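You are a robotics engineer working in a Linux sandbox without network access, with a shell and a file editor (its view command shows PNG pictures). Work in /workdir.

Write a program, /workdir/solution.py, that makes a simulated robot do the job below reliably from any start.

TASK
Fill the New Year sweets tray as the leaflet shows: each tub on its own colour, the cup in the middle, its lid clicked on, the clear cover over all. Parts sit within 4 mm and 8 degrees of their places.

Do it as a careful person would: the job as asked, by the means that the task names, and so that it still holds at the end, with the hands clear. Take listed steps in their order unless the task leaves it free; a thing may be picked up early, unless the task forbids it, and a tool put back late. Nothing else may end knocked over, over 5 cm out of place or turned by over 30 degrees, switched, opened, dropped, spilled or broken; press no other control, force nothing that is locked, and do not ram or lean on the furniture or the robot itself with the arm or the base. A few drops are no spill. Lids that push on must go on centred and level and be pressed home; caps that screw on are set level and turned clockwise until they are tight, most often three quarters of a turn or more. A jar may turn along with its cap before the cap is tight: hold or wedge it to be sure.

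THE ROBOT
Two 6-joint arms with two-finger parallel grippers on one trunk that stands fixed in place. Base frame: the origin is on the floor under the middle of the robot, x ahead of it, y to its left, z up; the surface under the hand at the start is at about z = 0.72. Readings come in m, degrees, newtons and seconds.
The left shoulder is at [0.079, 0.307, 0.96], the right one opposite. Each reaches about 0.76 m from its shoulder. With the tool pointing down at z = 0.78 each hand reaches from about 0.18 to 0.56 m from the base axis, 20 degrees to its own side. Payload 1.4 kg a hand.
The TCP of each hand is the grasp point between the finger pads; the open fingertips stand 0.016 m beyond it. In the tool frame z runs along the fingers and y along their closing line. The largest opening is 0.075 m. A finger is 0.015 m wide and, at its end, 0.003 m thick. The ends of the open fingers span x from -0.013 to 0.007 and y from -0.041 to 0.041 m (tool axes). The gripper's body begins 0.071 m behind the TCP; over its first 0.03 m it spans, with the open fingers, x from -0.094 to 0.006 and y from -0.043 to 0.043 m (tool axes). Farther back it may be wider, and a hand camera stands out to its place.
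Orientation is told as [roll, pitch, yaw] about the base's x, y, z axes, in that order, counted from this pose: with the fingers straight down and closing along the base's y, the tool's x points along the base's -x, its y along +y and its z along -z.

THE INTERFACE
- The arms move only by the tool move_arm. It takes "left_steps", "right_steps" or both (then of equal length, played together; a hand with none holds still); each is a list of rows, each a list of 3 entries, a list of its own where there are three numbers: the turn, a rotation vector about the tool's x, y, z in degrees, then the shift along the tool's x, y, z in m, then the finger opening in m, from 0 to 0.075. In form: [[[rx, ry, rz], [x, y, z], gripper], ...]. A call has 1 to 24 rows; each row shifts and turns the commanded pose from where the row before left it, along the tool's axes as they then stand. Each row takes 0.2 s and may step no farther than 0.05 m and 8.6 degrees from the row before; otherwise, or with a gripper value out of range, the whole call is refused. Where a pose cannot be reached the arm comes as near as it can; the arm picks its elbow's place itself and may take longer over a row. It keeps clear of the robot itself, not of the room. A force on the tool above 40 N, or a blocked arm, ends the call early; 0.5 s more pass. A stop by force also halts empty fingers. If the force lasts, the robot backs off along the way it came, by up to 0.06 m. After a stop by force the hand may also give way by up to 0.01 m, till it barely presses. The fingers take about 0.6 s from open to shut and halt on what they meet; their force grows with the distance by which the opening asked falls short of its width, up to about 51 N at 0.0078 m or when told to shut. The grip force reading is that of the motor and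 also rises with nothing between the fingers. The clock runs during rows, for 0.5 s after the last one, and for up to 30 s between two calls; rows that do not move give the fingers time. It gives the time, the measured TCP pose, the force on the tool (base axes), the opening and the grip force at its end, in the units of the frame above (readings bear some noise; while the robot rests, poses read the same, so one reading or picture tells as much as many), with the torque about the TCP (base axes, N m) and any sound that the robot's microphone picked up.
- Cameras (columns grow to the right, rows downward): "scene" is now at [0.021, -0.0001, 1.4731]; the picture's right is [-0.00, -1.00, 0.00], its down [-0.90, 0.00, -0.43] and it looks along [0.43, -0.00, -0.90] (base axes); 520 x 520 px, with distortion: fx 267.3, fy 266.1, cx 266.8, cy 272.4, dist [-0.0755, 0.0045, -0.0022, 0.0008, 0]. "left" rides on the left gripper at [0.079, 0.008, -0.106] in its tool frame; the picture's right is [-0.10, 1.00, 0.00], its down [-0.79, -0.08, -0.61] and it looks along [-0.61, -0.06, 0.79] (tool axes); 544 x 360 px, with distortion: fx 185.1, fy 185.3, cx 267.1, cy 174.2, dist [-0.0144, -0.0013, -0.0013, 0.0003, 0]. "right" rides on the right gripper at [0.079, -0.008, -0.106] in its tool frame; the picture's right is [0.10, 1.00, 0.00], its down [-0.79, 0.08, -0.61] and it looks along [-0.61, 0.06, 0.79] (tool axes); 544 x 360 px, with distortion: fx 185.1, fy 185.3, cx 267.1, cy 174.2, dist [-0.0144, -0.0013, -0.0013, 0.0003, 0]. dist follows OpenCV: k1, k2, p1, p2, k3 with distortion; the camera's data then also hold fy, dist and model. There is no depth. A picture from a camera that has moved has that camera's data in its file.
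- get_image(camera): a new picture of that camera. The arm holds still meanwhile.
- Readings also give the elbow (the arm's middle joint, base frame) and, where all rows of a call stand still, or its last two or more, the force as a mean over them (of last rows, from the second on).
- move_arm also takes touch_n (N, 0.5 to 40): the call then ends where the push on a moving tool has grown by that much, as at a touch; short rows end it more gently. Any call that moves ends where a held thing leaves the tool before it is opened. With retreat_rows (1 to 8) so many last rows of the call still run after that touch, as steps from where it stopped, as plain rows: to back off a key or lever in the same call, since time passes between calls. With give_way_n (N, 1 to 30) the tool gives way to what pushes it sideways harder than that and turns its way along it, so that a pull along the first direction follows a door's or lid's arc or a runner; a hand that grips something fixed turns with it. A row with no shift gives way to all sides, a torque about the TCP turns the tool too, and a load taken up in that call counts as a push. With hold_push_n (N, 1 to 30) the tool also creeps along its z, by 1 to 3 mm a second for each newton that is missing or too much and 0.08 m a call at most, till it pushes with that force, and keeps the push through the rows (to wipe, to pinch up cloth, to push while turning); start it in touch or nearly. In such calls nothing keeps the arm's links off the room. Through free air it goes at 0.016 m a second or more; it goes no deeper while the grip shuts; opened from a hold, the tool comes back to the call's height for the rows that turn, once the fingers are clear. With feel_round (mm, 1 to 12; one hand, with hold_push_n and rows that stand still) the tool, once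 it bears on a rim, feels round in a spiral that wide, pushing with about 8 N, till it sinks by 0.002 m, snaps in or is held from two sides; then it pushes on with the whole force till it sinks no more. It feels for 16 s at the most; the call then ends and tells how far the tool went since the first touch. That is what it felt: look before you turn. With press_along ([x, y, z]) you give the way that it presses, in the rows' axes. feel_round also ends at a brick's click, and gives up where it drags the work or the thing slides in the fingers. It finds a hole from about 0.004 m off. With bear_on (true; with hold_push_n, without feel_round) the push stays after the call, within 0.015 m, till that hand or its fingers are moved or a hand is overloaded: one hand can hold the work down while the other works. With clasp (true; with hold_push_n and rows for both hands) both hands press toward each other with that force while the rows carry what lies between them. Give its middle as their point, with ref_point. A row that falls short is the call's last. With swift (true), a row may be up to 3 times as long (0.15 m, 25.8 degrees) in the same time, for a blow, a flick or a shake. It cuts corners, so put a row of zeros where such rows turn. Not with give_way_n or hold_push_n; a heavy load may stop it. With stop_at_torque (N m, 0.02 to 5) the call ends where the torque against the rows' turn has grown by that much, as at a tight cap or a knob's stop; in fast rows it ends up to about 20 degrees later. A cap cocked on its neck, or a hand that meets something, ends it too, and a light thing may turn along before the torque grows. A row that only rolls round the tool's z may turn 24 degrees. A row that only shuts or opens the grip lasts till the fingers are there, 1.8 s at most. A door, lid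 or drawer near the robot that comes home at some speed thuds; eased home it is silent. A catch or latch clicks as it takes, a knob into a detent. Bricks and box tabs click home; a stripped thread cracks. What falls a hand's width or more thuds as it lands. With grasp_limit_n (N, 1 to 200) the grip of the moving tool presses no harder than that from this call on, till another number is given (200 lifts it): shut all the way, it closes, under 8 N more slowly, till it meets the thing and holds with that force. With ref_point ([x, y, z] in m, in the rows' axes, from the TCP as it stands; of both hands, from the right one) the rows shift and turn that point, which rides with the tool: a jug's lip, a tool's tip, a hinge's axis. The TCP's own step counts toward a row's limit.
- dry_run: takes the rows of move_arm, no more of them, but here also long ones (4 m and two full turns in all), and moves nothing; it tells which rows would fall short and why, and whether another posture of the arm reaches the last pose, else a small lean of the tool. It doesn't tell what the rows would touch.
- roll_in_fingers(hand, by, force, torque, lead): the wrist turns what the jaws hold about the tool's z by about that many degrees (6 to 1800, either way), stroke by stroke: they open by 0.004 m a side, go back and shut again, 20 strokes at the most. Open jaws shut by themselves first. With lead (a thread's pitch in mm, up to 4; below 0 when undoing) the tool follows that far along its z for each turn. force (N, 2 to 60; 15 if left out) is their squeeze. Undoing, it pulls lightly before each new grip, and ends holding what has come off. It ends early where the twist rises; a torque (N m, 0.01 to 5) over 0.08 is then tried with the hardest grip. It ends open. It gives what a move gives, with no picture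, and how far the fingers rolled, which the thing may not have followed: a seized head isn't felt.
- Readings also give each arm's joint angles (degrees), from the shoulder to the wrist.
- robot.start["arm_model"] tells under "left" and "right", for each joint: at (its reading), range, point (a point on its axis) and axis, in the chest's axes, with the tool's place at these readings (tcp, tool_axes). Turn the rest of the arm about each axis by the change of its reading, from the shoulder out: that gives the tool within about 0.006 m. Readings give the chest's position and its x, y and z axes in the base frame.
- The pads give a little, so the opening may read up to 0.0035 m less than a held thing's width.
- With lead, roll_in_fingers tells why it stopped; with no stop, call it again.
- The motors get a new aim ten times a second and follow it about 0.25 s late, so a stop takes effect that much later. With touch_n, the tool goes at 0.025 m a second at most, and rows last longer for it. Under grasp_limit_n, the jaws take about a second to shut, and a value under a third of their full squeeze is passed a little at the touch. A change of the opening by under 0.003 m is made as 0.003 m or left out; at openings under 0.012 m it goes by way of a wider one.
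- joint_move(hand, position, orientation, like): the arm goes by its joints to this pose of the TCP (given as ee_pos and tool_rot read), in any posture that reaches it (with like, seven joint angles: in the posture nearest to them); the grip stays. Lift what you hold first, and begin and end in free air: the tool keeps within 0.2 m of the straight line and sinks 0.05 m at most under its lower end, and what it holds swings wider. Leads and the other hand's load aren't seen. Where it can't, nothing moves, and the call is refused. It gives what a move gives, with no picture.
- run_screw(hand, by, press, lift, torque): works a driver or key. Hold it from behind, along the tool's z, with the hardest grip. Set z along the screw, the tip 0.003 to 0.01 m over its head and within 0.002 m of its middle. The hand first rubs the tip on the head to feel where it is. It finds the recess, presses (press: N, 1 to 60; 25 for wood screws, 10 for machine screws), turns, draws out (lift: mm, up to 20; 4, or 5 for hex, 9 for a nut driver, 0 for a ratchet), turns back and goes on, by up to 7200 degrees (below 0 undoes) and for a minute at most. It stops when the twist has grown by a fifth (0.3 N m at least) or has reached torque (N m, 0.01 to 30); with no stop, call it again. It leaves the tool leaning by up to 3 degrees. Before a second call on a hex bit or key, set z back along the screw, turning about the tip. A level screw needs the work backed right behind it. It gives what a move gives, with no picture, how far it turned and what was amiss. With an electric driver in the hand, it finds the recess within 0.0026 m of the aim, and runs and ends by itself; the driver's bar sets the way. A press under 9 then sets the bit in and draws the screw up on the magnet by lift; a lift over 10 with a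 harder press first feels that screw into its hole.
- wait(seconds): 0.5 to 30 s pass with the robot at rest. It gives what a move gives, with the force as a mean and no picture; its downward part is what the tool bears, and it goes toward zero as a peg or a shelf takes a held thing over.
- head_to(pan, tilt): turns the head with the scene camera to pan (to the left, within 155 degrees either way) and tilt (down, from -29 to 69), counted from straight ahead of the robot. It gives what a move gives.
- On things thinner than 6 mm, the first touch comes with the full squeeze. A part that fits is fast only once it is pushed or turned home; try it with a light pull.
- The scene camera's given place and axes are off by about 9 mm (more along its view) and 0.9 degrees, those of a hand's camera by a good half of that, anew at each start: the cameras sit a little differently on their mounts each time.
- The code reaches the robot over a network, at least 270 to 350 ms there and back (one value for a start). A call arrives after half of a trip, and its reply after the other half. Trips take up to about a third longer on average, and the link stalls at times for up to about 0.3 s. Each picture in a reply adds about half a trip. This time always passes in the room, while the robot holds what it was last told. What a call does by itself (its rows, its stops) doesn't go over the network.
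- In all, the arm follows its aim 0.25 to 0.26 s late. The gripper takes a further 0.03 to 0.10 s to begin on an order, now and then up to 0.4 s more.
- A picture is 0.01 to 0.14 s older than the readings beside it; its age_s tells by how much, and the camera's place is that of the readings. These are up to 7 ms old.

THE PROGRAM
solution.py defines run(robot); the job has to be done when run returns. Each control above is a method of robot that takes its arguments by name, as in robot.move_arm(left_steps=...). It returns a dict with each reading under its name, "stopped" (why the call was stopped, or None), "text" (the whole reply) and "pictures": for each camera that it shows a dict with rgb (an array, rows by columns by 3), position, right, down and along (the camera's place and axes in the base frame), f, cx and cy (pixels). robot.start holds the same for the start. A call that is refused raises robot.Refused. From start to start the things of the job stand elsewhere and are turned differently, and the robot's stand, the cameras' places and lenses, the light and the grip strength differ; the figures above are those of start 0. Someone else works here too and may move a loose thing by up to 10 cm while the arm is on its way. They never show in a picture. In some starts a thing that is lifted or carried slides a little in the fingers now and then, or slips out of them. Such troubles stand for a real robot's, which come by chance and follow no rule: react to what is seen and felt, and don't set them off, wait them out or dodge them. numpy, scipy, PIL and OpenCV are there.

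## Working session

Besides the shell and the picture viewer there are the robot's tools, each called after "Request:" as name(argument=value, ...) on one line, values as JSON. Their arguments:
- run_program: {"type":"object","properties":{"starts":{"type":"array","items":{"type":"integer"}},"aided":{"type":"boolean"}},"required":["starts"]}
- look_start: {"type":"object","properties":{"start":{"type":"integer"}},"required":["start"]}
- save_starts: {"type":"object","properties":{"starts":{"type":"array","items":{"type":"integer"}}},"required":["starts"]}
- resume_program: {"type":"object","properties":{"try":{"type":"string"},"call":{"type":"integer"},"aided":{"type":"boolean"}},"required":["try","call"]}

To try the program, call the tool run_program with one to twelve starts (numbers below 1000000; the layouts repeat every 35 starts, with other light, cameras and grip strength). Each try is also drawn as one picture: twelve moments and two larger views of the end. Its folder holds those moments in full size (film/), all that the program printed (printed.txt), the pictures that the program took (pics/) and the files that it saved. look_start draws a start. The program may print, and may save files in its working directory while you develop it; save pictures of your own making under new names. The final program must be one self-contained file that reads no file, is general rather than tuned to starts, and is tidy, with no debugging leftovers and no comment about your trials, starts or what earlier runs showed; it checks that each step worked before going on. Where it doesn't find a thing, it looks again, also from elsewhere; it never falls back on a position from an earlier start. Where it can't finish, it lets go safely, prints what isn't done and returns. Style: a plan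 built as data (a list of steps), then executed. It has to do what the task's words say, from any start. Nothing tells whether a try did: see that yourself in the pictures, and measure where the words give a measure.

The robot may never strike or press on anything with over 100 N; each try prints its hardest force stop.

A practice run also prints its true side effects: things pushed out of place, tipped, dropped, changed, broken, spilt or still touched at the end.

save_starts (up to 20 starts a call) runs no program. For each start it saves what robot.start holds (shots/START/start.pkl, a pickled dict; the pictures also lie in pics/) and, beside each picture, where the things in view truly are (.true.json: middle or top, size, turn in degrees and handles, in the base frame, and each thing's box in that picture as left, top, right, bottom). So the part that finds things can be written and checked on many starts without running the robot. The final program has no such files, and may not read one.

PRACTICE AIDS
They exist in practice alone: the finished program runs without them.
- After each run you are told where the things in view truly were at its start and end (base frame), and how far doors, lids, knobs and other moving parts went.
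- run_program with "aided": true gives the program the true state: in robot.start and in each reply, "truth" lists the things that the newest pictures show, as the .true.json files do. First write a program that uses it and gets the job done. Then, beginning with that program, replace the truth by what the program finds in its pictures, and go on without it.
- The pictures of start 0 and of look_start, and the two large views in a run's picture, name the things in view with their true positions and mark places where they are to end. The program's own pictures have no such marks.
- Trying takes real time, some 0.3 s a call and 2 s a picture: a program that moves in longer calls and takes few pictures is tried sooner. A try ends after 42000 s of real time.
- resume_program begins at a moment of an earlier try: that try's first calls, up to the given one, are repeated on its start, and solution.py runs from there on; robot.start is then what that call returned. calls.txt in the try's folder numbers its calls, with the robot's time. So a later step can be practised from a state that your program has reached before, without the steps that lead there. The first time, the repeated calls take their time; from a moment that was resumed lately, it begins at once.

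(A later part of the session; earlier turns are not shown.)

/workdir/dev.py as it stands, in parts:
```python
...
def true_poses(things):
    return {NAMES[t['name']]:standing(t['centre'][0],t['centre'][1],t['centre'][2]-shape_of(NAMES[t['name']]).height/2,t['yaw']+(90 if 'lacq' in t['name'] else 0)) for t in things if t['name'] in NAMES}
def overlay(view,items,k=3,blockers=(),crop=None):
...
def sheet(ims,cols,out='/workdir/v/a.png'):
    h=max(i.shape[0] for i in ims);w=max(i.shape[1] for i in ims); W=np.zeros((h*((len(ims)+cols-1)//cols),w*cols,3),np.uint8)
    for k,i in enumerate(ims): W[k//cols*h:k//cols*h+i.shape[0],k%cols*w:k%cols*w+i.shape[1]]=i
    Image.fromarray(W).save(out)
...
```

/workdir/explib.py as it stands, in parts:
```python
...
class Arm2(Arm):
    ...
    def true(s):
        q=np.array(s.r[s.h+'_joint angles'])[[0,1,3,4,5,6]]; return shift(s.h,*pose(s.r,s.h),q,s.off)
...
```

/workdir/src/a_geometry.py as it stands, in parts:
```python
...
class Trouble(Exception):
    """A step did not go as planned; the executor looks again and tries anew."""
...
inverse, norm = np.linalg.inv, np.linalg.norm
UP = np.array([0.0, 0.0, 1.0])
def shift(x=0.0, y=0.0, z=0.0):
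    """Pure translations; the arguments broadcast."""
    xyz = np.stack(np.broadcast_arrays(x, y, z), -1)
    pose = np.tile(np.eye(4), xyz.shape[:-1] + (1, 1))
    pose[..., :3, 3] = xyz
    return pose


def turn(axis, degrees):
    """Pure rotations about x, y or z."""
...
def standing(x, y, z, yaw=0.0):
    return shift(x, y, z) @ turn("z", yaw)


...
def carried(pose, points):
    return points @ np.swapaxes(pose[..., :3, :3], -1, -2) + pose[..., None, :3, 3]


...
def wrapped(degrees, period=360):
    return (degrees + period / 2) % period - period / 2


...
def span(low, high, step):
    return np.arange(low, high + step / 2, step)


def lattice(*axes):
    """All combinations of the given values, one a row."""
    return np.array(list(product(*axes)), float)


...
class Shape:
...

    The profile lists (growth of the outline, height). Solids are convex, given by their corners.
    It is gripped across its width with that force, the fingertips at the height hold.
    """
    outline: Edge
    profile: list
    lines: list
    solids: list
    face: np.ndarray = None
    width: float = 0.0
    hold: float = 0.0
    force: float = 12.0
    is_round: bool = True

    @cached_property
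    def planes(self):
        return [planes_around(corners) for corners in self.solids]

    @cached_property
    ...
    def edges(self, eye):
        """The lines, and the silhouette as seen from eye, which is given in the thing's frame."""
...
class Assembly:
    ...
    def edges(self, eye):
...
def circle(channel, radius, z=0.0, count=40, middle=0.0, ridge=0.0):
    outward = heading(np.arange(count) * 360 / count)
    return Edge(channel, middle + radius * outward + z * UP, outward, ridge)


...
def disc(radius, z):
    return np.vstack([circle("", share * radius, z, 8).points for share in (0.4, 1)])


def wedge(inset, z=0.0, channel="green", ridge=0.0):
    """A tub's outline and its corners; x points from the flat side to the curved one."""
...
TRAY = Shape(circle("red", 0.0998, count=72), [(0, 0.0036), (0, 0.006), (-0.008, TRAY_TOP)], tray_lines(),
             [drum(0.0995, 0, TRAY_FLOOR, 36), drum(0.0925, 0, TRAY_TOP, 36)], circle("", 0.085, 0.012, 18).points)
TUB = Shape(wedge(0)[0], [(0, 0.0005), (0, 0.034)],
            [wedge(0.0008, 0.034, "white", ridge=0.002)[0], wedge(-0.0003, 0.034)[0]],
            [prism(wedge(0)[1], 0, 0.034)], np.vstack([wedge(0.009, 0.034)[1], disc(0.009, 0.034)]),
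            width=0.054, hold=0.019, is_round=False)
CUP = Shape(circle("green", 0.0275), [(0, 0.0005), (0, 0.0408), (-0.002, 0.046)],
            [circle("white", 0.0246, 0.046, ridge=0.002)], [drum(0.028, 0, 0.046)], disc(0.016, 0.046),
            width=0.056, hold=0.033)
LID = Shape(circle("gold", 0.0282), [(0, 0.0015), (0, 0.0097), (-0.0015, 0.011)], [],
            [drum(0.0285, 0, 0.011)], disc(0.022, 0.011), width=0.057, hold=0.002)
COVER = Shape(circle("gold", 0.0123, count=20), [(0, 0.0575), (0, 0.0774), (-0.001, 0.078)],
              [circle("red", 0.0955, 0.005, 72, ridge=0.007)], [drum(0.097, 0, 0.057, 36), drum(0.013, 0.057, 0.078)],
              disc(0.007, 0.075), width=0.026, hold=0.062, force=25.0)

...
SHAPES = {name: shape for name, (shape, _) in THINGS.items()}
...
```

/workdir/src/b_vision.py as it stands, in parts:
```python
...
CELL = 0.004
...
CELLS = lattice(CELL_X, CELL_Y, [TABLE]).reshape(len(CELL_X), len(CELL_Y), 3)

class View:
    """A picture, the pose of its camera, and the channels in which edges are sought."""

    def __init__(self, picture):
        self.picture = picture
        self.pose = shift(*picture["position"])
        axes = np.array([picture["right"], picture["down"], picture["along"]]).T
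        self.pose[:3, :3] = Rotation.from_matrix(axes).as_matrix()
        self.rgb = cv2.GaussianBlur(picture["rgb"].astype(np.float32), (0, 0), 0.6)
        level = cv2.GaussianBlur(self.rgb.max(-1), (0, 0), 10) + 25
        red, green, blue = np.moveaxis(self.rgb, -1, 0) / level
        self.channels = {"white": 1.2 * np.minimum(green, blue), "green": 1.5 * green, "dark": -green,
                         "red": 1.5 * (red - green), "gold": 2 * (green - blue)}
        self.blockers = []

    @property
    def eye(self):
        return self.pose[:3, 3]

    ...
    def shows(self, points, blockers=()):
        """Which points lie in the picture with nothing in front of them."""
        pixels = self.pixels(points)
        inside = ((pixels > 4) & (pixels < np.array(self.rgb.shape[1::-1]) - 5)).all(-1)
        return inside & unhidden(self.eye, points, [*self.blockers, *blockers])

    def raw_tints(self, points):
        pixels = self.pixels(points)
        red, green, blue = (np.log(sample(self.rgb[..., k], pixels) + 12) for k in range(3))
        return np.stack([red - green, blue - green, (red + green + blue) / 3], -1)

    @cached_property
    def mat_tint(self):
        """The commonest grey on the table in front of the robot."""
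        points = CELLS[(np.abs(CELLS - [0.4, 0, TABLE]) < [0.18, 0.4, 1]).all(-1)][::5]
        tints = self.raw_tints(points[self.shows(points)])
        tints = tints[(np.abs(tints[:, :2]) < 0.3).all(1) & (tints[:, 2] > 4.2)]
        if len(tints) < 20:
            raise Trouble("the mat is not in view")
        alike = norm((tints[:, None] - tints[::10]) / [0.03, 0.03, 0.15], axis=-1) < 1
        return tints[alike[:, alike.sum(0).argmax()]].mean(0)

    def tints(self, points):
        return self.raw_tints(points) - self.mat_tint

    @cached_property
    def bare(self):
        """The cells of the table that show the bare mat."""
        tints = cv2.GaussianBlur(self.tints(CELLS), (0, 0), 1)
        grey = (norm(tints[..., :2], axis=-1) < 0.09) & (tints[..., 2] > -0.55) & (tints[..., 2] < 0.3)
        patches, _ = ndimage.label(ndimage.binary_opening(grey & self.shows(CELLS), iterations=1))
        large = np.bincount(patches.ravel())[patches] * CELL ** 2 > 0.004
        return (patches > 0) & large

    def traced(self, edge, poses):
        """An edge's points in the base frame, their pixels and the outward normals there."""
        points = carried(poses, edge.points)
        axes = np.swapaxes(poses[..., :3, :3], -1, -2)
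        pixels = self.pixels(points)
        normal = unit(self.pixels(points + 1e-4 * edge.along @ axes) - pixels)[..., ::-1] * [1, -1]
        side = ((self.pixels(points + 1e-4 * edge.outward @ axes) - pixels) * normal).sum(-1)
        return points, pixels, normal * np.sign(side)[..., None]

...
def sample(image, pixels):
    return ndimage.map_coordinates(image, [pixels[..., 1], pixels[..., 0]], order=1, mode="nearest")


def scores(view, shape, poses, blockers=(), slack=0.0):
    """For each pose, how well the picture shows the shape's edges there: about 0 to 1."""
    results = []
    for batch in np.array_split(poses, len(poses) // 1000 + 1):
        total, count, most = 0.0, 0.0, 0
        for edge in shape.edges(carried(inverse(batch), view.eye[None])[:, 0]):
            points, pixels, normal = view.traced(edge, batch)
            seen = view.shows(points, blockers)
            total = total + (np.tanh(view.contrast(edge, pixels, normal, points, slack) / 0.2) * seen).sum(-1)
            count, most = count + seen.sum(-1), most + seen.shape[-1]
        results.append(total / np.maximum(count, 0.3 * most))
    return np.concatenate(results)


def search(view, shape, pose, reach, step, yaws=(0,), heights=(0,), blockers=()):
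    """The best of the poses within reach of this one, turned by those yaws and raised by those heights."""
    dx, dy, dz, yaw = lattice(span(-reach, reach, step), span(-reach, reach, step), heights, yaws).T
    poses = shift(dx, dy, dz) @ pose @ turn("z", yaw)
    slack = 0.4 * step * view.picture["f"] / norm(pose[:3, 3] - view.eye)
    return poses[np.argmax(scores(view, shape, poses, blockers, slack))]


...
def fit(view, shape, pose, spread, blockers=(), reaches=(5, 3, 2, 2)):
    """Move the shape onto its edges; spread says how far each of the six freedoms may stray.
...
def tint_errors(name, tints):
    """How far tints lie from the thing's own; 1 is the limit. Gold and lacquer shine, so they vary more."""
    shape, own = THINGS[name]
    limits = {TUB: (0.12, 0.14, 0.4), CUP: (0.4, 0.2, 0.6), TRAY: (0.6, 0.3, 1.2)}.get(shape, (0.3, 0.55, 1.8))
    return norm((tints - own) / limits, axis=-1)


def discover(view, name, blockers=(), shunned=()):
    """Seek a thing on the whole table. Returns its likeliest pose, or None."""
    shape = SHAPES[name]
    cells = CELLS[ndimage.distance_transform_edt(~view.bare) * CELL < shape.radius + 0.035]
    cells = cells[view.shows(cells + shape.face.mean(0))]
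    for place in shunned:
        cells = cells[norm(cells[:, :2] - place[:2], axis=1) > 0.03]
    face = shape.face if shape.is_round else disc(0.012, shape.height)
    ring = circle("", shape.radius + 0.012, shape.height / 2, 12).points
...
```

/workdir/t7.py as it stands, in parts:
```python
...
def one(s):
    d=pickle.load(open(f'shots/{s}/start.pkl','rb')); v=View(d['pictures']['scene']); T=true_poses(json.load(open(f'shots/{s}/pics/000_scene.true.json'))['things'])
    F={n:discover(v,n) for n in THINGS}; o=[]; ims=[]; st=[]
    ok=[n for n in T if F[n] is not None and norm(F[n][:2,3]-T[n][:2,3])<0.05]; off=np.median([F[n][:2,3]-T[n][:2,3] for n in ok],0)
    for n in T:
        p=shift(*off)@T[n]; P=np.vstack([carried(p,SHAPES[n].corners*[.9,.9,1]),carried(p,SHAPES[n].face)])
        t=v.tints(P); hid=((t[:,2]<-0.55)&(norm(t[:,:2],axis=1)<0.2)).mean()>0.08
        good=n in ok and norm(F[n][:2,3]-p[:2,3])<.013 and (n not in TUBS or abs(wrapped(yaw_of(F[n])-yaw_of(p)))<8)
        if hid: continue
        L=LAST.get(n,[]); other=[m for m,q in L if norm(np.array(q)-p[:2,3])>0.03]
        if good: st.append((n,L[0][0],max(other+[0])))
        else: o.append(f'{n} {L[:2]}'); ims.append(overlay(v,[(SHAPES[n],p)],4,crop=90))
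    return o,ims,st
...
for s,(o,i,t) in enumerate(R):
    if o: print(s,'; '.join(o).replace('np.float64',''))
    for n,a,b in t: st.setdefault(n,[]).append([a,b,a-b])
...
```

View /workdir/start0/pics/000_scene.png

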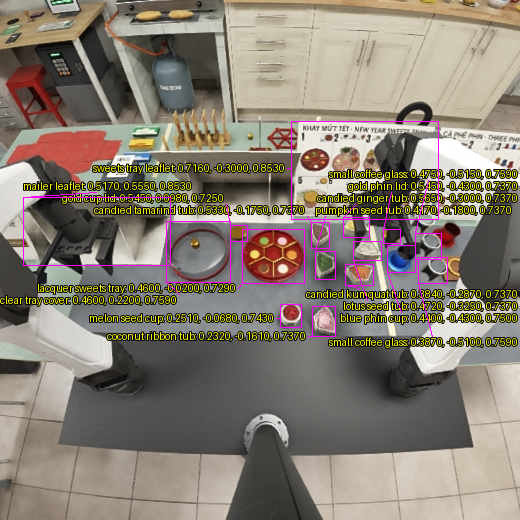

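View /workdir/v/a.png

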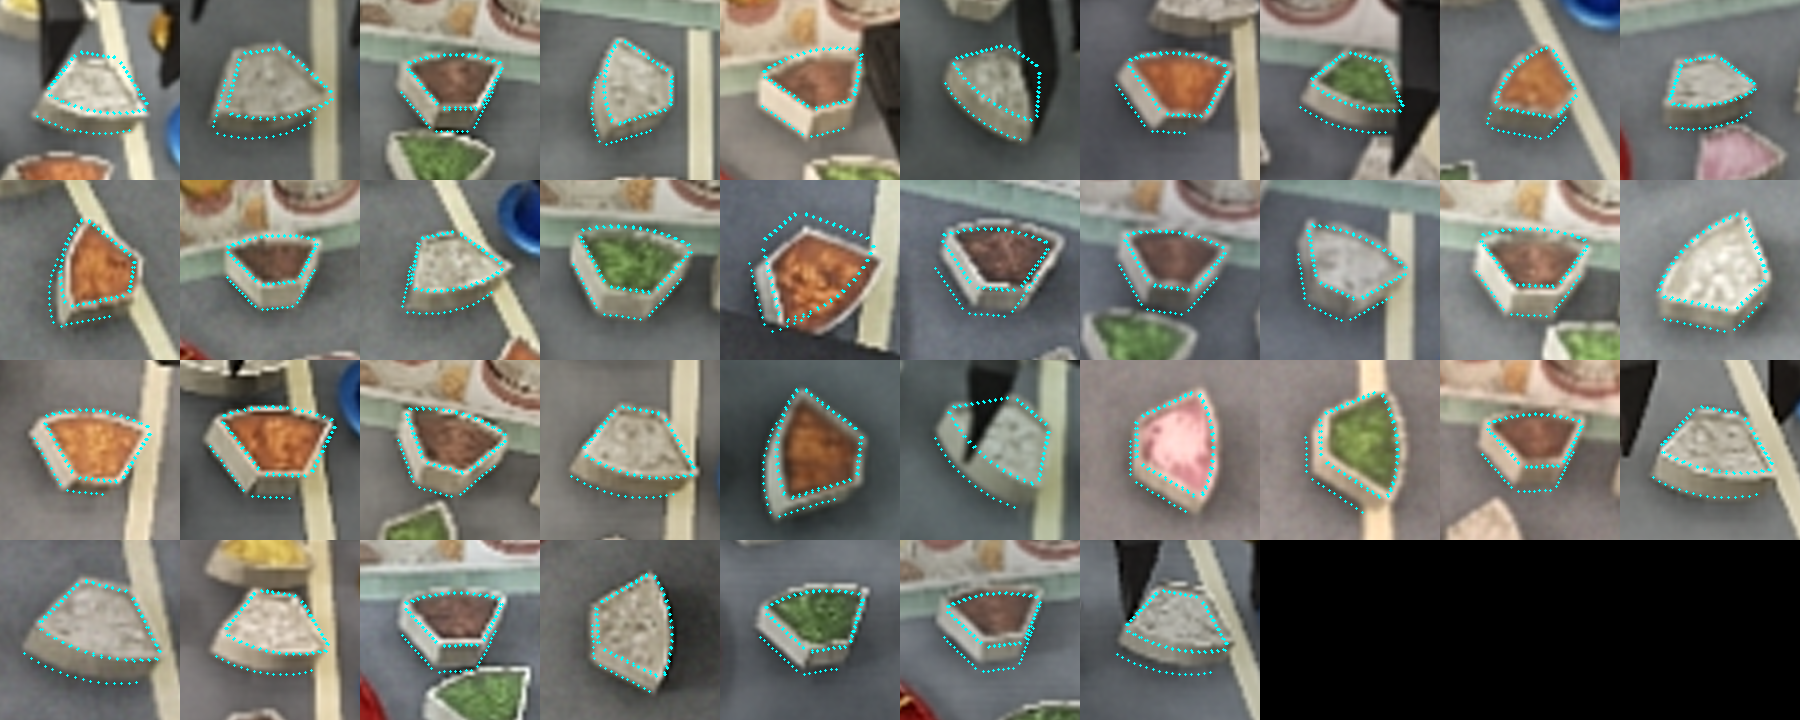

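```bash
cd /workdir && python - <<'E'
s=open('src/b_vision.py').read()
i=s.index('def discover(')
s=s[:i]+'''def stencil(shape, yaw):
    """A filter over the cells: the mean just outside the shape's face less the mean inside it."""
    size = int(shape.radius / CELL) + 5
    kernel = np.zeros((2 * size + 1, 2 * size + 1))
    for points, sign in ((shape.halo, 1), (shape.face, -1)):
        index = np.round(carried(turn("z", yaw), points)[:, :2] / CELL).astype(int) + size
        np.add.at(kernel, tuple(index.T), sign / len(points))
    return kernel


def discover(view, name, blockers=(), shunned=()):
    """Seek a thing on the whole table. Returns its likeliest pose, or None."""
    shape = SHAPES[name]
    raised = CELLS + UP * shape.face[:, 2].mean()
    errors = np.minimum(tint_errors(name, view.tints(raised)), 2)
    yaws = {TUB: span(0, 350, 10)}.get(shape, [0.0])
    merits = np.stack([cv2.filter2D(errors, -1, stencil(shape, yaw)) for yaw in yaws], -1)
    merits[(ndimage.distance_transform_edt(~view.bare) * CELL > shape.radius + 0.035) | ~view.shows(raised)] = 0
    for place in shunned:
        merits[norm(CELLS[..., :2] - place[:2], axis=-1) < 0.03] = 0
    found = []
    while len(found) < 8 and merits.max() > 0.15:
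        *cell, best = np.unravel_index(merits.argmax(), merits.shape)
        pose, contrast = standing(*CELLS[tuple(cell)], yaws[best]), merits.max()
        alike = np.abs(wrapped(np.array(yaws) - yaws[best])) < 35
        merits[(norm(CELLS - pose[:3, 3], axis=-1) < 0.02)[..., None] & alike] = 0
        turns = {TUB: (-8, 0, 8), TRAY: span(-30, 25, 5)}.get(shape, [0])
        pose = search(view, shape, pose, 0.006, 0.003, turns, blockers=blockers)
        pose, agreement = fit(view, shape, pose, [0.006, 0.006, 0.001, 0.3, 0.3, 8], blockers, reaches=(3, 2, 2))
        tints = view.tints(carried(pose, shape.face))
        error = max(tint_errors(name, np.median(tints, 0)) - 0.6, 0) + (shape is LID) * 2 * tints[:, 2].std()
        found.append(((agreement + scores(view, shape, pose[None], blockers)[0]) / 2 + 0.3 * contrast - 0.5 * error, pose))
    LAST[name] = sorted([(round(m, 2), np.round(p[:2, 3], 2).tolist()) for m, p in found])[::-1]
    merit, pose = max(found, key=lambda entry: entry[0], default=(0, None))
    return pose if merit > 0.3 else None

LAST = {}
'''
open('src/b_vision.py','w').write(s)
s=open('src/a_geometry.py').read()
s=s.replace("    face: np.ndarray = None\n","    face: np.ndarray = None\n    halo: np.ndarray = None\n")
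s=s.replace('circle("", 0.085, 0.012, 18).points)','circle("", 0.085, 0.012, 36).points,\n             circle("", 0.11, 0.012).points)')
s=s.replace('np.vstack([wedge(0.009, 0.034)[1], disc(0.009, 0.034)]),\n','np.vstack([wedge(0.006, 0.034)[0].points, disc(0.011, 0.034)]),\n            wedge(-0.003, 0.034)[0].points, ').replace("points,             width","points, width")
s=s.replace('disc(0.016, 0.046),\n            width','disc(0.019, 0.046),\n            circle("", 0.029, 0.046).points, width')
s=s.replace('disc(0.022, 0.011), width','disc(0.023, 0.011), circle("", 0.036, 0.011).points,\n            width')
s=s.replace('disc(0.007, 0.075), width','disc(0.007, 0.075), circle("", 0.022, 0.075).points, width')
open('src/a_geometry.py','w').write(s)
E
tail -32 src/a_geometry.py | head -18; time OMP_NUM_THREADS=1 timeout 550 python t7.py
```

```text
TRAY = Shape(circle("red", 0.0998, count=72), [(0, 0.0036), (0, 0.006), (-0.008, TRAY_TOP)], tray_lines(),
             [drum(0.0995, 0, TRAY_FLOOR, 36), drum(0.0925, 0, TRAY_TOP, 36)], circle("", 0.085, 0.012, 36).points,
             circle("", 0.11, 0.012).points)
TUB = Shape(wedge(0)[0], [(0, 0.0005), (0, 0.034)],
            [wedge(0.0008, 0.034, "white", ridge=0.002)[0], wedge(-0.0003, 0.034)[0]],
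            [prism(wedge(0)[1], 0, 0.034)], np.vstack([wedge(0.006, 0.034)[0].points, disc(0.011, 0.034)]),
            wedge(-0.003, 0.034)[0].points, width=0.054, hold=0.019, is_round=False)
CUP = Shape(circle("green", 0.0275), [(0, 0.0005), (0, 0.0408), (-0.002, 0.046)],
            [circle("white", 0.0246, 0.046, ridge=0.002)], [drum(0.028, 0, 0.046)], disc(0.019, 0.046),
            circle("", 0.029, 0.046).points, width=0.056, hold=0.033)
LID = Shape(circle("gold", 0.0282), [(0, 0.0015), (0, 0.0097), (-0.0015, 0.011)], [],
            [drum(0.0285, 0, 0.011)], disc(0.023, 0.011), circle("", 0.036, 0.011).points,
            width=0.057, hold=0.002)
COVER = Shape(circle("gold", 0.0123, count=20), [(0, 0.0575), (0, 0.0774), (-0.001, 0.078)],
              [circle("red", 0.0955, 0.005, 72, ridge=0.007)], [drum(0.097, 0, 0.057, 36), drum(0.013, 0.057, 0.078)],
              disc(0.007, 0.075), circle("", 0.022, 0.075).points, width=0.026, hold=0.062, force=25.0)

# Each thing's shape and the tint of its face against the mat: logs of red/green, blue/green and brightness.
1 white tub [((0.55), [0.52, 0.45]), ((0.53), [0.52, 0.45])]
3 white tub [((0.7), [0.5, -0.2]), ((0.66), [0.51, 0.44])]
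6 brown tub [((0.7), [0.57, -0.19]), ((0.69), [0.57, -0.19])]
7 green tub [((0.73), [0.57, -0.27]), ((0.65), [0.58, -0.27])]; white tub [((0.77), [0.62, -0.27]), ((0.76), [0.62, -0.28])]
8 white tub [((0.76), [0.61, -0.23]), ((0.69), [0.61, -0.23])]
9 white tub [((0.65), [0.62, -0.01]), ((0.63), [0.68, -0.1])]
10 white tub [((0.77), [0.72, 0.13]), ((0.69), [0.72, 0.14])]
12 brown tub [((0.86), [0.58, -0.05]), ((0.75), [0.58, -0.05])]; white tub [((0.77), [0.67, -0.34]), ((0.71), [0.46, -0.09])]
15 white tub [((0.67), [0.62, -0.59]), ((0.64), [0.61, -0.59])]
16 yellow tub [((0.63), [0.66, -0.14]), ((0.58), [0.64, -0.15])]
19 white tub [((0.56), [0.62, -0.61]), ((0.55), [0.53, 0.45])]
22 yellow tub [((0.77), [0.62, -0.2]), ((0.75), [0.62, -0.2])]; white tub [((0.63), [0.65, 0.36]), ((0.62), [0.51, -0.06])]
23 white tub [((0.7), [0.52, -0.4]), ((0.64), [0.51, -0.39])]
25 white tub [((0.69), [0.62, -0.49]), ((0.63), [0.79, -0.14])]
26 white tub [((0.67), [0.45, -0.2]), ((0.66), [0.61, -0.37])]
27 pink tub [((0.5), [0.46, -0.24]), ((0.45), [0.45, -0.24])]
28 white tub [((0.67), [0.64, 0.01]), ((0.67), [0.64, 0.01])]
34 white tub [((0.64), [0.45, -0.36]), ((0.63), [0.45, -0.36])]
tray 25 [[0.91, 1.21, 1.31], [0.0, 0.0, 0.31], [0.91, 1.17, 1.31]]
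orange tub 34 [[0.46, 0.96, 1.12], [0.0, 0.0, 0.57], [0.16, 0.91, 1.12]]
pink tub 34 [[0.79, 1.09, 1.26], [0.0, 0.0, 0.0], [0.79, 1.09, 1.26]]
green tub 34 [[0.63, 0.9, 1.22], [0.0, 0.0, 0.0], [0.63, 0.9, 1.22]]
brown tub 31 [[0.64, 0.89, 1.13], [0.0, 0.0, 0.45], [0.32, 0.89, 1.13]]
white tub 10 [[0.93, 0.98, 1.2], [0.0, 0.66, 0.71], [0.24, 0.44, 0.96]]
cup 34 [[0.83, 1.16, 1.37], [0.3, 0.4, 0.51], [0.44, 0.76, 1.0]]
cover 9 [[0.9, 1.19, 1.32], [0.41, 0.55, 0.65], [0.39, 0.58, 0.83]]
lid 16 [[0.63, 1.32, 1.45], [0.0, 0.32, 0.97], [0.13, 0.87, 1.45]]
yellow tub 14 [[0.7, 0.94, 1.14], [0.0, 0.0, 0.38], [0.69, 0.86, 1.14]]
real	0m43.951s
user	1m15.452s
sys	0m0.617s
```

```bash
cd /workdir && cat > t9.py <<'E'
from dev import *
from multiprocessing import Pool
def grain(view,sig):
    g=np.log(view.rgb+25)
    gx,gy=cv2.Sobel(g,-1,1,0)/8,cv2.Sobel(g,-1,0,1)/8
    a,b,c=(cv2.GaussianBlur(x.sum(-1),(0,0),sig) for x in (gx*gx-gy*gy,2*gx*gy,gx*gx+gy*gy))
    return a/(c+0.002),b/(c+0.002)
def align(view,G,shape,poses):
    tot=0;n=0
    for e in shape.edges(carried(inverse(poses),view.eye[None])[:,0])[:2]:
        P,px,nr=view.traced(e,poses)
        tot=tot+(sample(G[0],px)*(nr[...,0]**2-nr[...,1]**2)+sample(G[1],px)*2*nr[...,0]*nr[...,1]).sum(-1); n+=px.shape[-2]
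    return tot/n
def one(s):
    d=pickle.load(open(f'shots/{s}/start.pkl','rb')); v=View(d['pictures']['scene']); T=true_poses(json.load(open(f'shots/{s}/pics/000_scene.true.json'))['things'])
    F={n:discover(v,n) for n in ('cup','pink tub','orange tub','green tub','tray')}
    ok=[n for n in F if n in T and F[n] is not None and norm(F[n][:2,3]-T[n][:2,3])<0.05]; off=np.median([F[n][:2,3]-T[n][:2,3] for n in ok],0)
    G=grain(v,0.8); out=[]
    for n in TUBS:
        if n not in T: continue
        p=shift(*off)@T[n]; P=np.vstack([carried(p,TUB.corners*[.9,.9,1]),carried(p,TUB.face)])
        t=v.tints(P); hid=((t[:,2]<-0.55)&(norm(t[:,:2],axis=1)<0.2)).mean()>0.08
        if hid: continue
        L=lattice(span(-.016,.016,.002),span(-.016,.016,.002),[0],span(0,350,10)); Q=shift(*L[:,:3].T)@p@turn('z',L[:,3]); right=np.abs(wrapped(L[:,3]))<25
        a=align(v,G,TUB,Q); b=scores(v,TUB,Q,slack=0.2)
        out.append((n,a[right].max(),a[~right].max(),b[right].max(),b[~right].max(),(a+b)[right].max(),(a+b)[~right].max()))
    return out
R=sum(Pool(2).map(one,range(0,35)),[])
for n in TUBS:
    A=np.array([r[1:] for r in R if r[0]==n]); print(n,len(A),'align',np.percentile(A[:,0],[0,50]).round(2),np.percentile(A[:,0]-A[:,1],[0,10,50]).round(2),'score',np.percentile(A[:,2],[0,50]).round(2),np.percentile(A[:,2]-A[:,3],[0,10,50]).round(2),'sum',np.percentile(A[:,4]-A[:,5],[0,10,50]).round(2))
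E
time OMP_NUM_THREADS=1 timeout 550 python t9.py
```

```text
green tub 35 align [0.56 0.8 ] [-0.1   0.13  0.18] score [0.41 0.69] [-0.03  0.08  0.24] sum [-0.08  0.27  0.46]
pink tub 35 align [0.56 0.79] [0.06 0.12 0.18] score [0.26 0.74] [-0.12  0.14  0.28] sum [-0.12  0.34  0.5 ]
orange tub 34 align [0.61 0.8 ] [0.05 0.12 0.17] score [0.35 0.6 ] [-0.03  0.07  0.2 ] sum [0.08 0.3  0.43]
white tub 25 align [0.44 0.71] [0.05 0.1  0.16] score [0.44 0.65] [-0.03  0.02  0.13] sum [0.03 0.15 0.36]
brown tub 33 align [0.52 0.74] [-0.04  0.09  0.14] score [0.23 0.41] [-0.11 -0.04  0.11] sum [-0.06  0.2   0.34]
yellow tub 16 align [0.52 0.64] [0.02 0.05 0.13] score [0.42 0.57] [-0.03  0.03  0.16] sum [0.13 0.2  0.3 ]
real	1m20.374s
user	2m19.001s
sys	0m5.265s
```

```bash
cd /workdir && python - <<'E'
s=open('src/b_vision.py').read()
i=s.index('def scores('); j=s.index('def search(')
s=s[:i]+'''def scores(view, shape, poses, blockers=(), slack=0.0):
    """For each pose, how well the picture shows the shape's edges there: about 0 to 1.

    Half of it is for the kind of edge, half for its direction; slack widens both, in pixels.
    """
    straight_on, aslant, strength = (cv2.GaussianBlur(part, (0, 0), 0.7 + 0.5 * slack) for part in view.gradients)
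    results = []
    for batch in np.array_split(poses, len(poses) // 1000 + 1):
        total, count, most = 0.0, 0.0, 0
        for edge in shape.edges(carried(inverse(batch), view.eye[None])[:, 0]):
            points, pixels, normal = view.traced(edge, batch)
            seen, (u, v) = view.shows(points, blockers), np.moveaxis(normal, -1, 0)
            kind = np.tanh(view.contrast(edge, pixels, normal, points, slack) / 0.2)
            direction = sample(straight_on, pixels) * (u * u - v * v) + sample(aslant, pixels) * 2 * u * v
            total = total + ((kind + direction / (sample(strength, pixels) + 0.002)) / 2 * seen).sum(-1)
            count, most = count + seen.sum(-1), most + seen.shape[-1]
        results.append(total / np.maximum(count, 0.3 * most))
    return np.concatenate(results)


'''+s[j:]
s=s.replace('''        self.blockers = []
''','''        du, dv = (cv2.Sobel(np.log(self.rgb + 25), -1, *order) / 8 for order in ((1, 0), (0, 1)))
        self.gradients = [part.sum(-1) for part in (du * du - dv * dv, 2 * du * dv, du * du + dv * dv)]
        self.blockers = []
''')
i=s.index('def discover(')
s=s[:i]+'''def discover(view, name, blockers=(), shunned=()):
    """Seek a thing on the whole table. Returns its likeliest pose, or None."""
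    shape = SHAPES[name]
    raised = CELLS + UP * shape.face[:, 2].mean()
    errors = np.minimum(tint_errors(name, view.tints(raised)), 2)
    yaws = {TUB: span(0, 350, 10), TRAY: span(-30, 25, 5)}.get(shape, [0.0])
    contrasts = np.max([cv2.filter2D(errors, -1, stencil(shape, yaw)) for yaw in yaws], 0)
    contrasts[(ndimage.distance_transform_edt(~view.bare) * CELL > shape.radius + 0.035) | ~view.shows(raised)] = 0
    for place in shunned:
        contrasts[norm(CELLS[..., :2] - place[:2], axis=-1) < 0.03] = 0
    found = []
    while len(found) < 6 and contrasts.max() > 0.15:
        contrast, cell = contrasts.max(), CELLS.reshape(-1, 3)[contrasts.argmax()]
        contrasts[norm(CELLS - cell, axis=-1) < 0.03] = 0
        pose = search(view, shape, shift(*cell), 0.009, 0.003, yaws, blockers=blockers)
        pose, agreement = fit(view, shape, pose, [0.004, 0.004, 0.001, 0.3, 0.3, 5], blockers, reaches=(2, 2))
        tints = view.tints(carried(pose, shape.face))
        error = max(tint_errors(name, np.median(tints, 0)) - 0.6, 0) + (shape is LID) * 2 * tints[:, 2].std()
        found.append((scores(view, shape, pose[None], blockers)[0] + 0.3 * contrast - 0.5 * error, pose))
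        if found[-1][0] > 0.95:
            break
    LAST[name] = sorted([(round(m, 2), np.round(p[:2, 3], 2).tolist()) for m, p in found])[::-1]
    merit, pose = max(found, key=lambda entry: entry[0], default=(0, None))
    return pose if merit > 0.3 else None

LAST = {}
'''
open('src/b_vision.py','w').write(s)
E
time OMP_NUM_THREADS=1 timeout 550 python t7.py
```

```text
1 white tub [((0.6), [0.52, 0.45]), ((0.49), [0.78, -0.41])]
6 brown tub [((0.71), [0.57, -0.19]), ((0.4), [0.63, -0.44])]
7 green tub [((0.69), [0.57, -0.27]), ((0.31), [0.57, -0.28])]; white tub [((0.74), [0.68, 0.05]), ((0.71), [0.49, -0.29])]
10 white tub [((0.78), [0.73, 0.14]), ((0.67), [0.64, 0.32])]
15 white tub [((0.72), [0.61, -0.59]), ((0.65), [0.63, -0.24])]
23 white tub [((0.69), [0.52, -0.4]), ((0.57), [0.67, -0.09])]
25 white tub [((0.63), [0.62, -0.41]), ((0.59), [0.79, -0.14])]
26 white tub [((0.62), [0.6, -0.29]), ((0.61), [0.45, -0.2])]
27 pink tub [((0.5), [0.46, -0.24]), ((0.06), [0.7, -0.19])]
34 white tub [((0.59), [0.84, -0.2]), ((0.59), [0.45, -0.36])]
tray 25 [[0.88, 1.17, 1.27], [0.0, 0.0, 0.0], [0.88, 1.17, 1.27]]
orange tub 34 [[0.63, 0.96, 1.12], [0.0, 0.0, 0.59], [0.2, 0.96, 1.12]]
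pink tub 34 [[0.81, 1.08, 1.23], [0.0, 0.0, 0.17], [0.64, 1.08, 1.23]]
green tub 34 [[0.63, 0.9, 1.22], [0.0, 0.0, 0.0], [0.63, 0.9, 1.22]]
brown tub 32 [[0.71, 0.92, 1.19], [0.0, 0.34, 0.63], [0.17, 0.52, 1.19]]
white tub 17 [[0.8, 0.98, 1.21], [0.0, 0.64, 0.71], [0.18, 0.37, 1.21]]
cup 34 [[0.92, 1.2, 1.35], [0.0, 0.0, 0.33], [0.59, 1.2, 1.35]]
cover 9 [[0.9, 1.15, 1.28], [0.0, 0.53, 0.61], [0.35, 0.61, 1.28]]
lid 16 [[0.75, 1.27, 1.41], [0.0, 0.0, 0.78], [0.23, 1.23, 1.41]]
yellow tub 16 [[0.56, 0.86, 1.16], [0.0, 0.19, 0.51], [0.21, 0.62, 1.16]]
real	1m0.225s
user	1m44.862s
sys	0m0.509s
```

```bash
cd /workdir && cat > t10.py <<'E'
from dev import *
ims=[]
for s,n in [(1,'white tub'),(7,'white tub'),(10,'white tub'),(15,'white tub'),(23,'white tub'),(25,'white tub'),(26,'white tub'),(34,'white tub'),(6,'brown tub'),(7,'green tub'),(27,'pink tub')]:
    d=pickle.load(open(f'shots/{s}/start.pkl','rb')); v=View(d['pictures']['scene']); T=true_poses(json.load(open(f'shots/{s}/pics/000_scene.true.json'))['things'])
    p=discover(v,n); print(s,np.round(T[n][:2,3],2),LAST[n])
    ims.append(np.vstack([overlay(v,[(TUB,p)],4,crop=90),overlay(v,[(TUB,T[n])],4,crop=90)]))
sheet(ims,11)
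E
OMP_NUM_THREADS=1 python t10.py | sed 's/np.float64//g'
```

```text
1 [ 0.41 -0.21] [((0.6), [0.52, 0.45]), ((0.49), [0.78, -0.41]), ((0.39), [0.43, -0.43]), ((0.39), [0.16, -0.41]), ((0.37), [0.52, -0.43]), ((0.3), [0.63, -0.37])]
7 [ 0.48 -0.27] [((0.74), [0.68, 0.05]), ((0.71), [0.49, -0.29]), ((0.7), [0.62, -0.27]), ((0.59), [0.16, 0.5]), ((0.49), [0.15, -0.47]), ((0.35), [0.42, -0.52])]
10 [ 0.41 -0.22] [((0.78), [0.73, 0.14]), ((0.67), [0.64, 0.32]), ((0.65), [0.51, 0.47]), ((0.57), [0.67, -0.21]), ((0.46), [0.46, -0.43]), ((0.45), [0.74, 0.16])]
15 [ 0.52 -0.17] [((0.72), [0.61, -0.59]), ((0.65), [0.63, -0.24]), ((0.6), [0.53, 0.52]), ((0.55), [0.64, -0.32]), ((0.54), [0.16, -0.46]), ((0.49), [0.42, -0.38])]
23 [ 0.45 -0.36] [((0.69), [0.52, -0.4]), ((0.57), [0.67, -0.09]), ((0.53), [0.64, -0.54]), ((0.47), [0.54, -0.6]), ((0.44), [0.61, -0.06]), ((0.43), [0.44, -0.59])]
25 [ 0.44 -0.32] [((0.63), [0.62, -0.41]), ((0.59), [0.79, -0.14]), ((0.54), [0.63, -0.5]), ((0.53), [0.62, -0.32]), ((0.49), [0.81, 0.64]), ((0.39), [0.41, -0.57])]
26 [ 0.48 -0.21] [((0.62), [0.6, -0.29]), ((0.61), [0.45, -0.2]), ((0.57), [0.49, 0.45]), ((0.56), [0.6, -0.37]), ((0.52), [0.6, -0.69]), ((0.37), [0.4, -0.44])]
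34 [ 0.44 -0.36] [((0.59), [0.84, -0.2]), ((0.59), [0.45, -0.36]), ((0.54), [0.52, -0.42]), ((0.52), [0.15, -0.44]), ((0.4), [0.64, -0.21]), ((0.36), [0.59, -0.04])]
6 [ 0.57 -0.19] [((0.71), [0.57, -0.19]), ((0.4), [0.63, -0.44]), ((0.29), [0.42, -0.57]), ((0.17), [0.84, -0.26]), ((0.14), [0.81, -0.27]), ((0.06), [0.64, -0.48])]
7 [ 0.56 -0.25] [((0.69), [0.57, -0.27]), ((0.31), [0.57, -0.28]), ((-0.24), [0.55, -0.27])]
27 [ 0.45 -0.22] [((0.5), [0.46, -0.24]), ((0.06), [0.7, -0.19]), ((0.03), [0.74, -0.55]), ((-0.08), [0.75, -0.11]), ((-1.51), [0.47, 0.05]), ((-1.52), [0.56, 0.06])]
```

View /workdir/v/a.png

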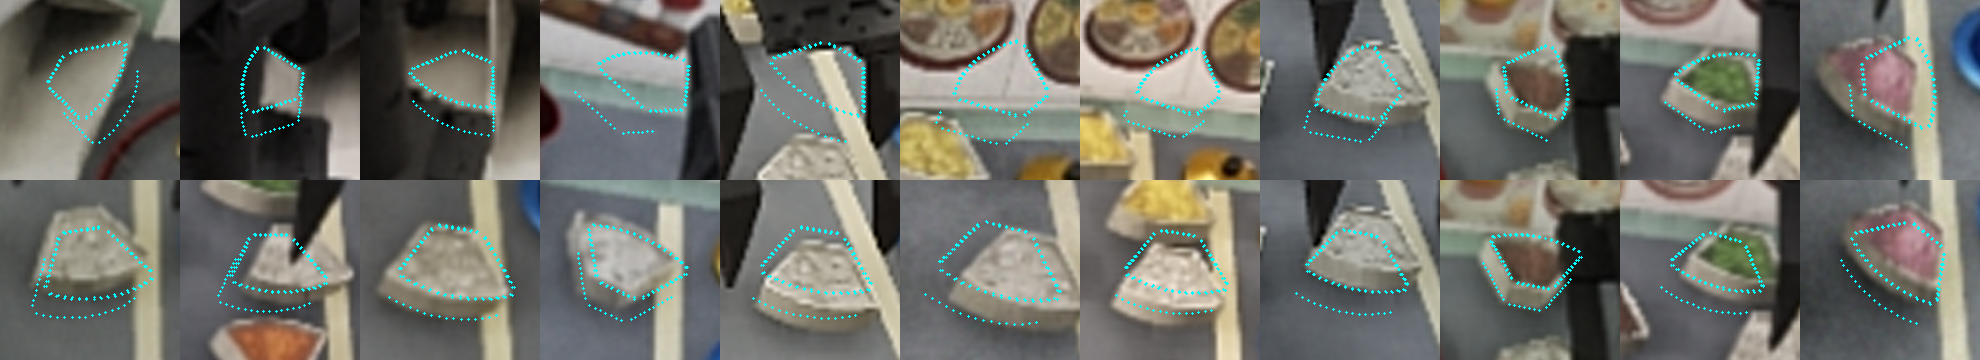

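```bash
cd /workdir && python - <<'E'
s=open('src/b_vision.py').read()
i=s.index('    @cached_property\n    def mat_tint'); j=s.index('    def traced(')
s=s[:i]+'''    @cached_property
    def mat(self):
        """For each cell of the table: whether it shows the bare mat, and the mat's tint round it."""
        tints, shown = cv2.GaussianBlur(self.raw_tints(CELLS), (0, 0), 1), self.shows(CELLS)
        greys = tints[shown & (np.abs(CELLS - [0.4, 0, TABLE]) < [0.18, 0.4, 1]).all(-1)][::5]
        greys = greys[(np.abs(greys[:, :2]) < 0.3).all(1) & (greys[:, 2] > 4.2)]
        if len(greys) < 20:
            raise Trouble("the mat is not in view")
        alike = norm((greys[:, None] - greys[::10]) / [0.03, 0.03, 0.15], axis=-1) < 1
        local = usual = greys[alike[:, alike.sum(0).argmax()]].mean(0)
        for darker, brighter in ((0.5, 0.2), (0.4, 0.17)):
            off = tints - local
            grey = (norm(off[..., :2], axis=-1) < 0.08) & (off[..., 2] > -darker) & (off[..., 2] < brighter)
            patches, _ = ndimage.label(ndimage.binary_opening(grey & shown))
            bare = (patches > 0) & (np.bincount(patches.ravel())[patches] * CELL ** 2 > 0.004)
            share = cv2.GaussianBlur(bare * 1.0, (0, 0), 0.05 / CELL)[..., None]
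            local = usual + cv2.GaussianBlur(bare[..., None] * (tints - usual), (0, 0), 0.05 / CELL) / (share + 0.01)
        return bare, local

    def tints(self, points):
        return self.raw_tints(points) - self.mat[1][cell_index(points)]

'''+s[j:]
s=s.replace('''class View:''','''def cell_index(points):
    index = np.round((points[..., :2] - CELLS[0, 0, :2]) / CELL).astype(int)
    return tuple(np.moveaxis(np.clip(index, 0, np.array(CELLS.shape[:2]) - 1), -1, 0))


class View:''')
s=s.replace('view.bare','view.mat[0]')
open('src/b_vision.py','w').write(s)
E
cat > t6.py <<'E'
from dev import *
from multiprocessing import Pool
def one(s):
    d=pickle.load(open(f'shots/{s}/start.pkl','rb')); v=View(d['pictures']['scene']); T=true_poses(json.load(open(f'shots/{s}/pics/000_scene.true.json'))['things'])
    F={n:discover(v,n) for n in ('cup','pink tub','orange tub','green tub','tray')}
    ok=[n for n in F if n in T and F[n] is not None and norm(F[n][:2,3]-T[n][:2,3])<0.05]; off=np.median([F[n][:2,3]-T[n][:2,3] for n in ok],0)
    out=[]
    for n in T:
        S=SHAPES[n]; p=shift(*off)@T[n]; P=np.vstack([carried(p,S.corners*[.9,.9,1]),carried(p,S.face)])
        t=v.tints(P); hid=((t[:,2]<-0.55)&(norm(t[:,:2],axis=1)<0.2)).mean()>0.08
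        if hid: continue
        p=search(v,S,p,0.012,0.002); out.append((n,p,np.median(v.tints(carried(p,S.face)),0)))
    return out,(v.mat[0]*255).astype(np.uint8)[::-1,::-1]
R=Pool(2).map(one,range(35)); pickle.dump([r[0] for r in R],open('scene_truth.pkl','wb'))
for n in THINGS:
    A=np.array([t for r in R for m,p,t in r[0] if m==n]); print(n,len(A),np.median(A,0).round(2),A.std(0).round(2),A.min(0).round(2),A.max(0).round(2))
sheet([np.dstack([r[1]]*3) for r in R[:20]],5)
E
OMP_NUM_THREADS=1 python t6.py
```

```text
tray 29 [ 1.21 -0.11 -0.75] [0.07 0.02 0.08] [ 1.   -0.18 -0.93] [ 1.3  -0.08 -0.56]
green tub 35 [-0.1  -0.32 -0.05] [0.02 0.03 0.08] [-0.15 -0.41 -0.26] [-0.06 -0.27  0.09]
pink tub 35 [0.2  0.01 0.34] [0.03 0.01 0.07] [ 0.13 -0.01  0.23] [0.26 0.05 0.52]
orange tub 34 [ 0.36 -0.3   0.07] [0.03 0.02 0.08] [ 0.28 -0.34 -0.06] [ 0.43 -0.24  0.24]
white tub 26 [ 0.05 -0.08  0.43] [0.01 0.01 0.05] [ 0.02 -0.12  0.31] [ 0.06 -0.06  0.53]
brown tub 33 [ 0.18 -0.12 -0.08] [0.02 0.01 0.06] [ 0.13 -0.14 -0.28] [ 0.25 -0.09  0.03]
yellow tub 16 [ 0.1  -0.43  0.3 ] [0.02 0.04 0.06] [ 0.06 -0.47  0.2 ] [ 0.14 -0.35  0.39]
cup 35 [ 0.95 -0.09 -0.49] [0.05 0.01 0.08] [ 0.87 -0.11 -0.67] [ 1.08 -0.07 -0.34]
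lid 20 [ 0.21 -0.89 -0.15] [0.11 0.38 0.21] [ 0.01 -0.98 -0.41] [ 0.32 -0.02  0.33]
cover 19 [ 0.26 -0.85 -0.19] [0.02 0.07 0.08] [ 0.2  -0.95 -0.35] [ 0.28 -0.61 -0.06]
```

View /workdir/v/a.png

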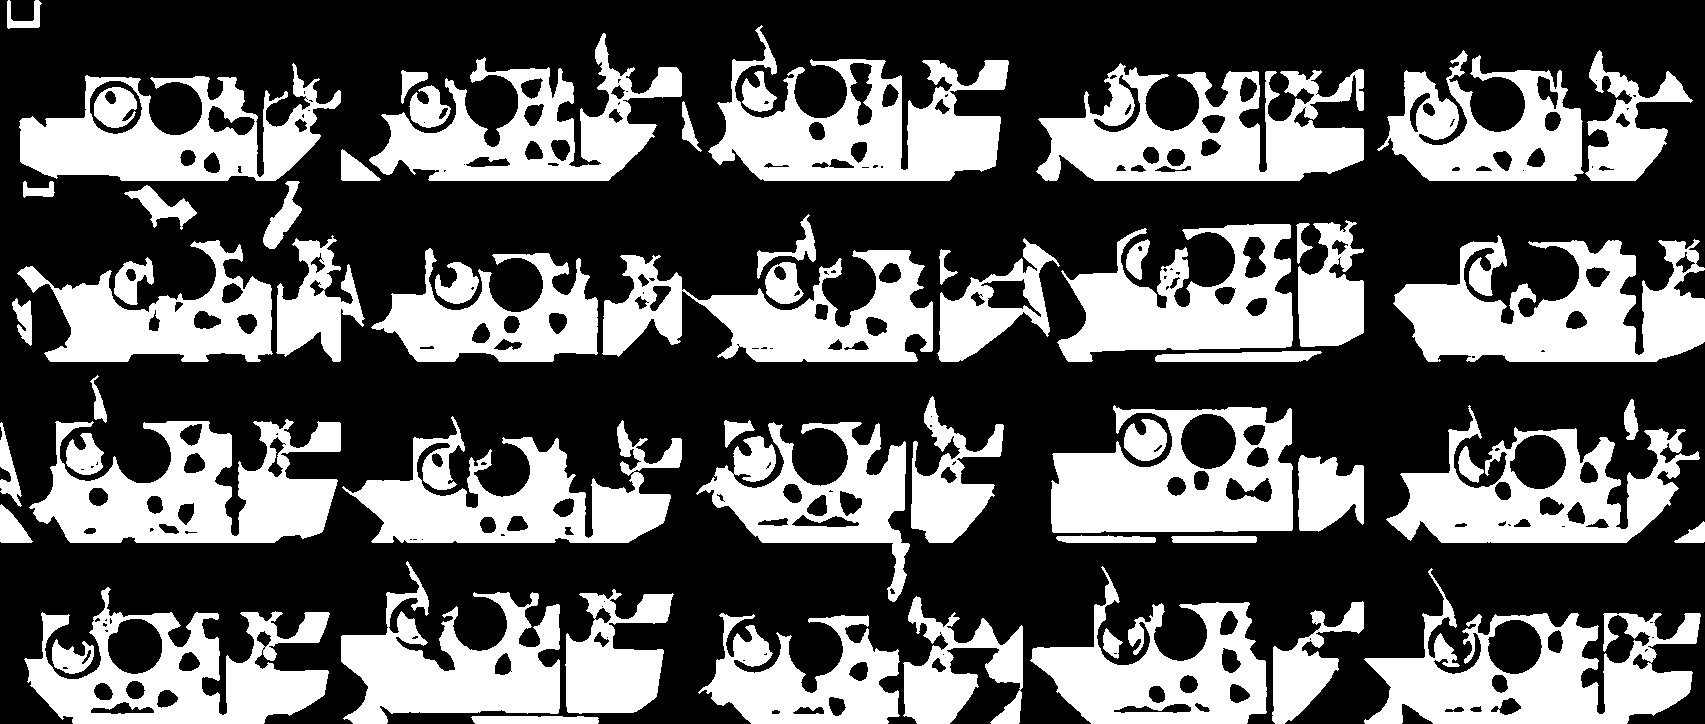

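```bash
cd /workdir && cat > t11.py <<'E'
from dev import *
R=pickle.load(open('scene_truth.pkl','rb')); D={}
for s,r in enumerate(R):
    v=View(pickle.load(open(f'shots/{s}/start.pkl','rb'))['pictures']['scene'])
    for n,p,t in r: D.setdefault(n,[]).append(np.median(v.tints(carried(p,SHAPES[n].face*[.7,.7,1])),0))
for n in THINGS:
    A=np.array(D[n]); print(n,np.median(A,0).round(2),A.std(0).round(2))
E
OMP_NUM_THREADS=1 python t11.py
```

```text
tray [ 0.52 -0.4  -0.26] [0.11 0.09 0.06]
green tub [-0.17 -0.46 -0.08] [0.01 0.02 0.09]
pink tub [0.2  0.03 0.51] [0.04 0.02 0.08]
orange tub [ 0.42 -0.41  0.08] [0.04 0.02 0.07]
white tub [ 0.04 -0.08  0.48] [0.01 0.01 0.05]
brown tub [ 0.26 -0.15 -0.16] [0.01 0.01 0.06]
yellow tub [ 0.11 -0.55  0.33] [0.02 0.04 0.05]
cup [ 1.06 -0.08 -0.5 ] [0.04 0.01 0.07]
lid [ 0.22 -0.95 -0.16] [0.11 0.41 0.21]
cover [ 0.27 -0.93 -0.19] [0.02 0.08 0.08]
```

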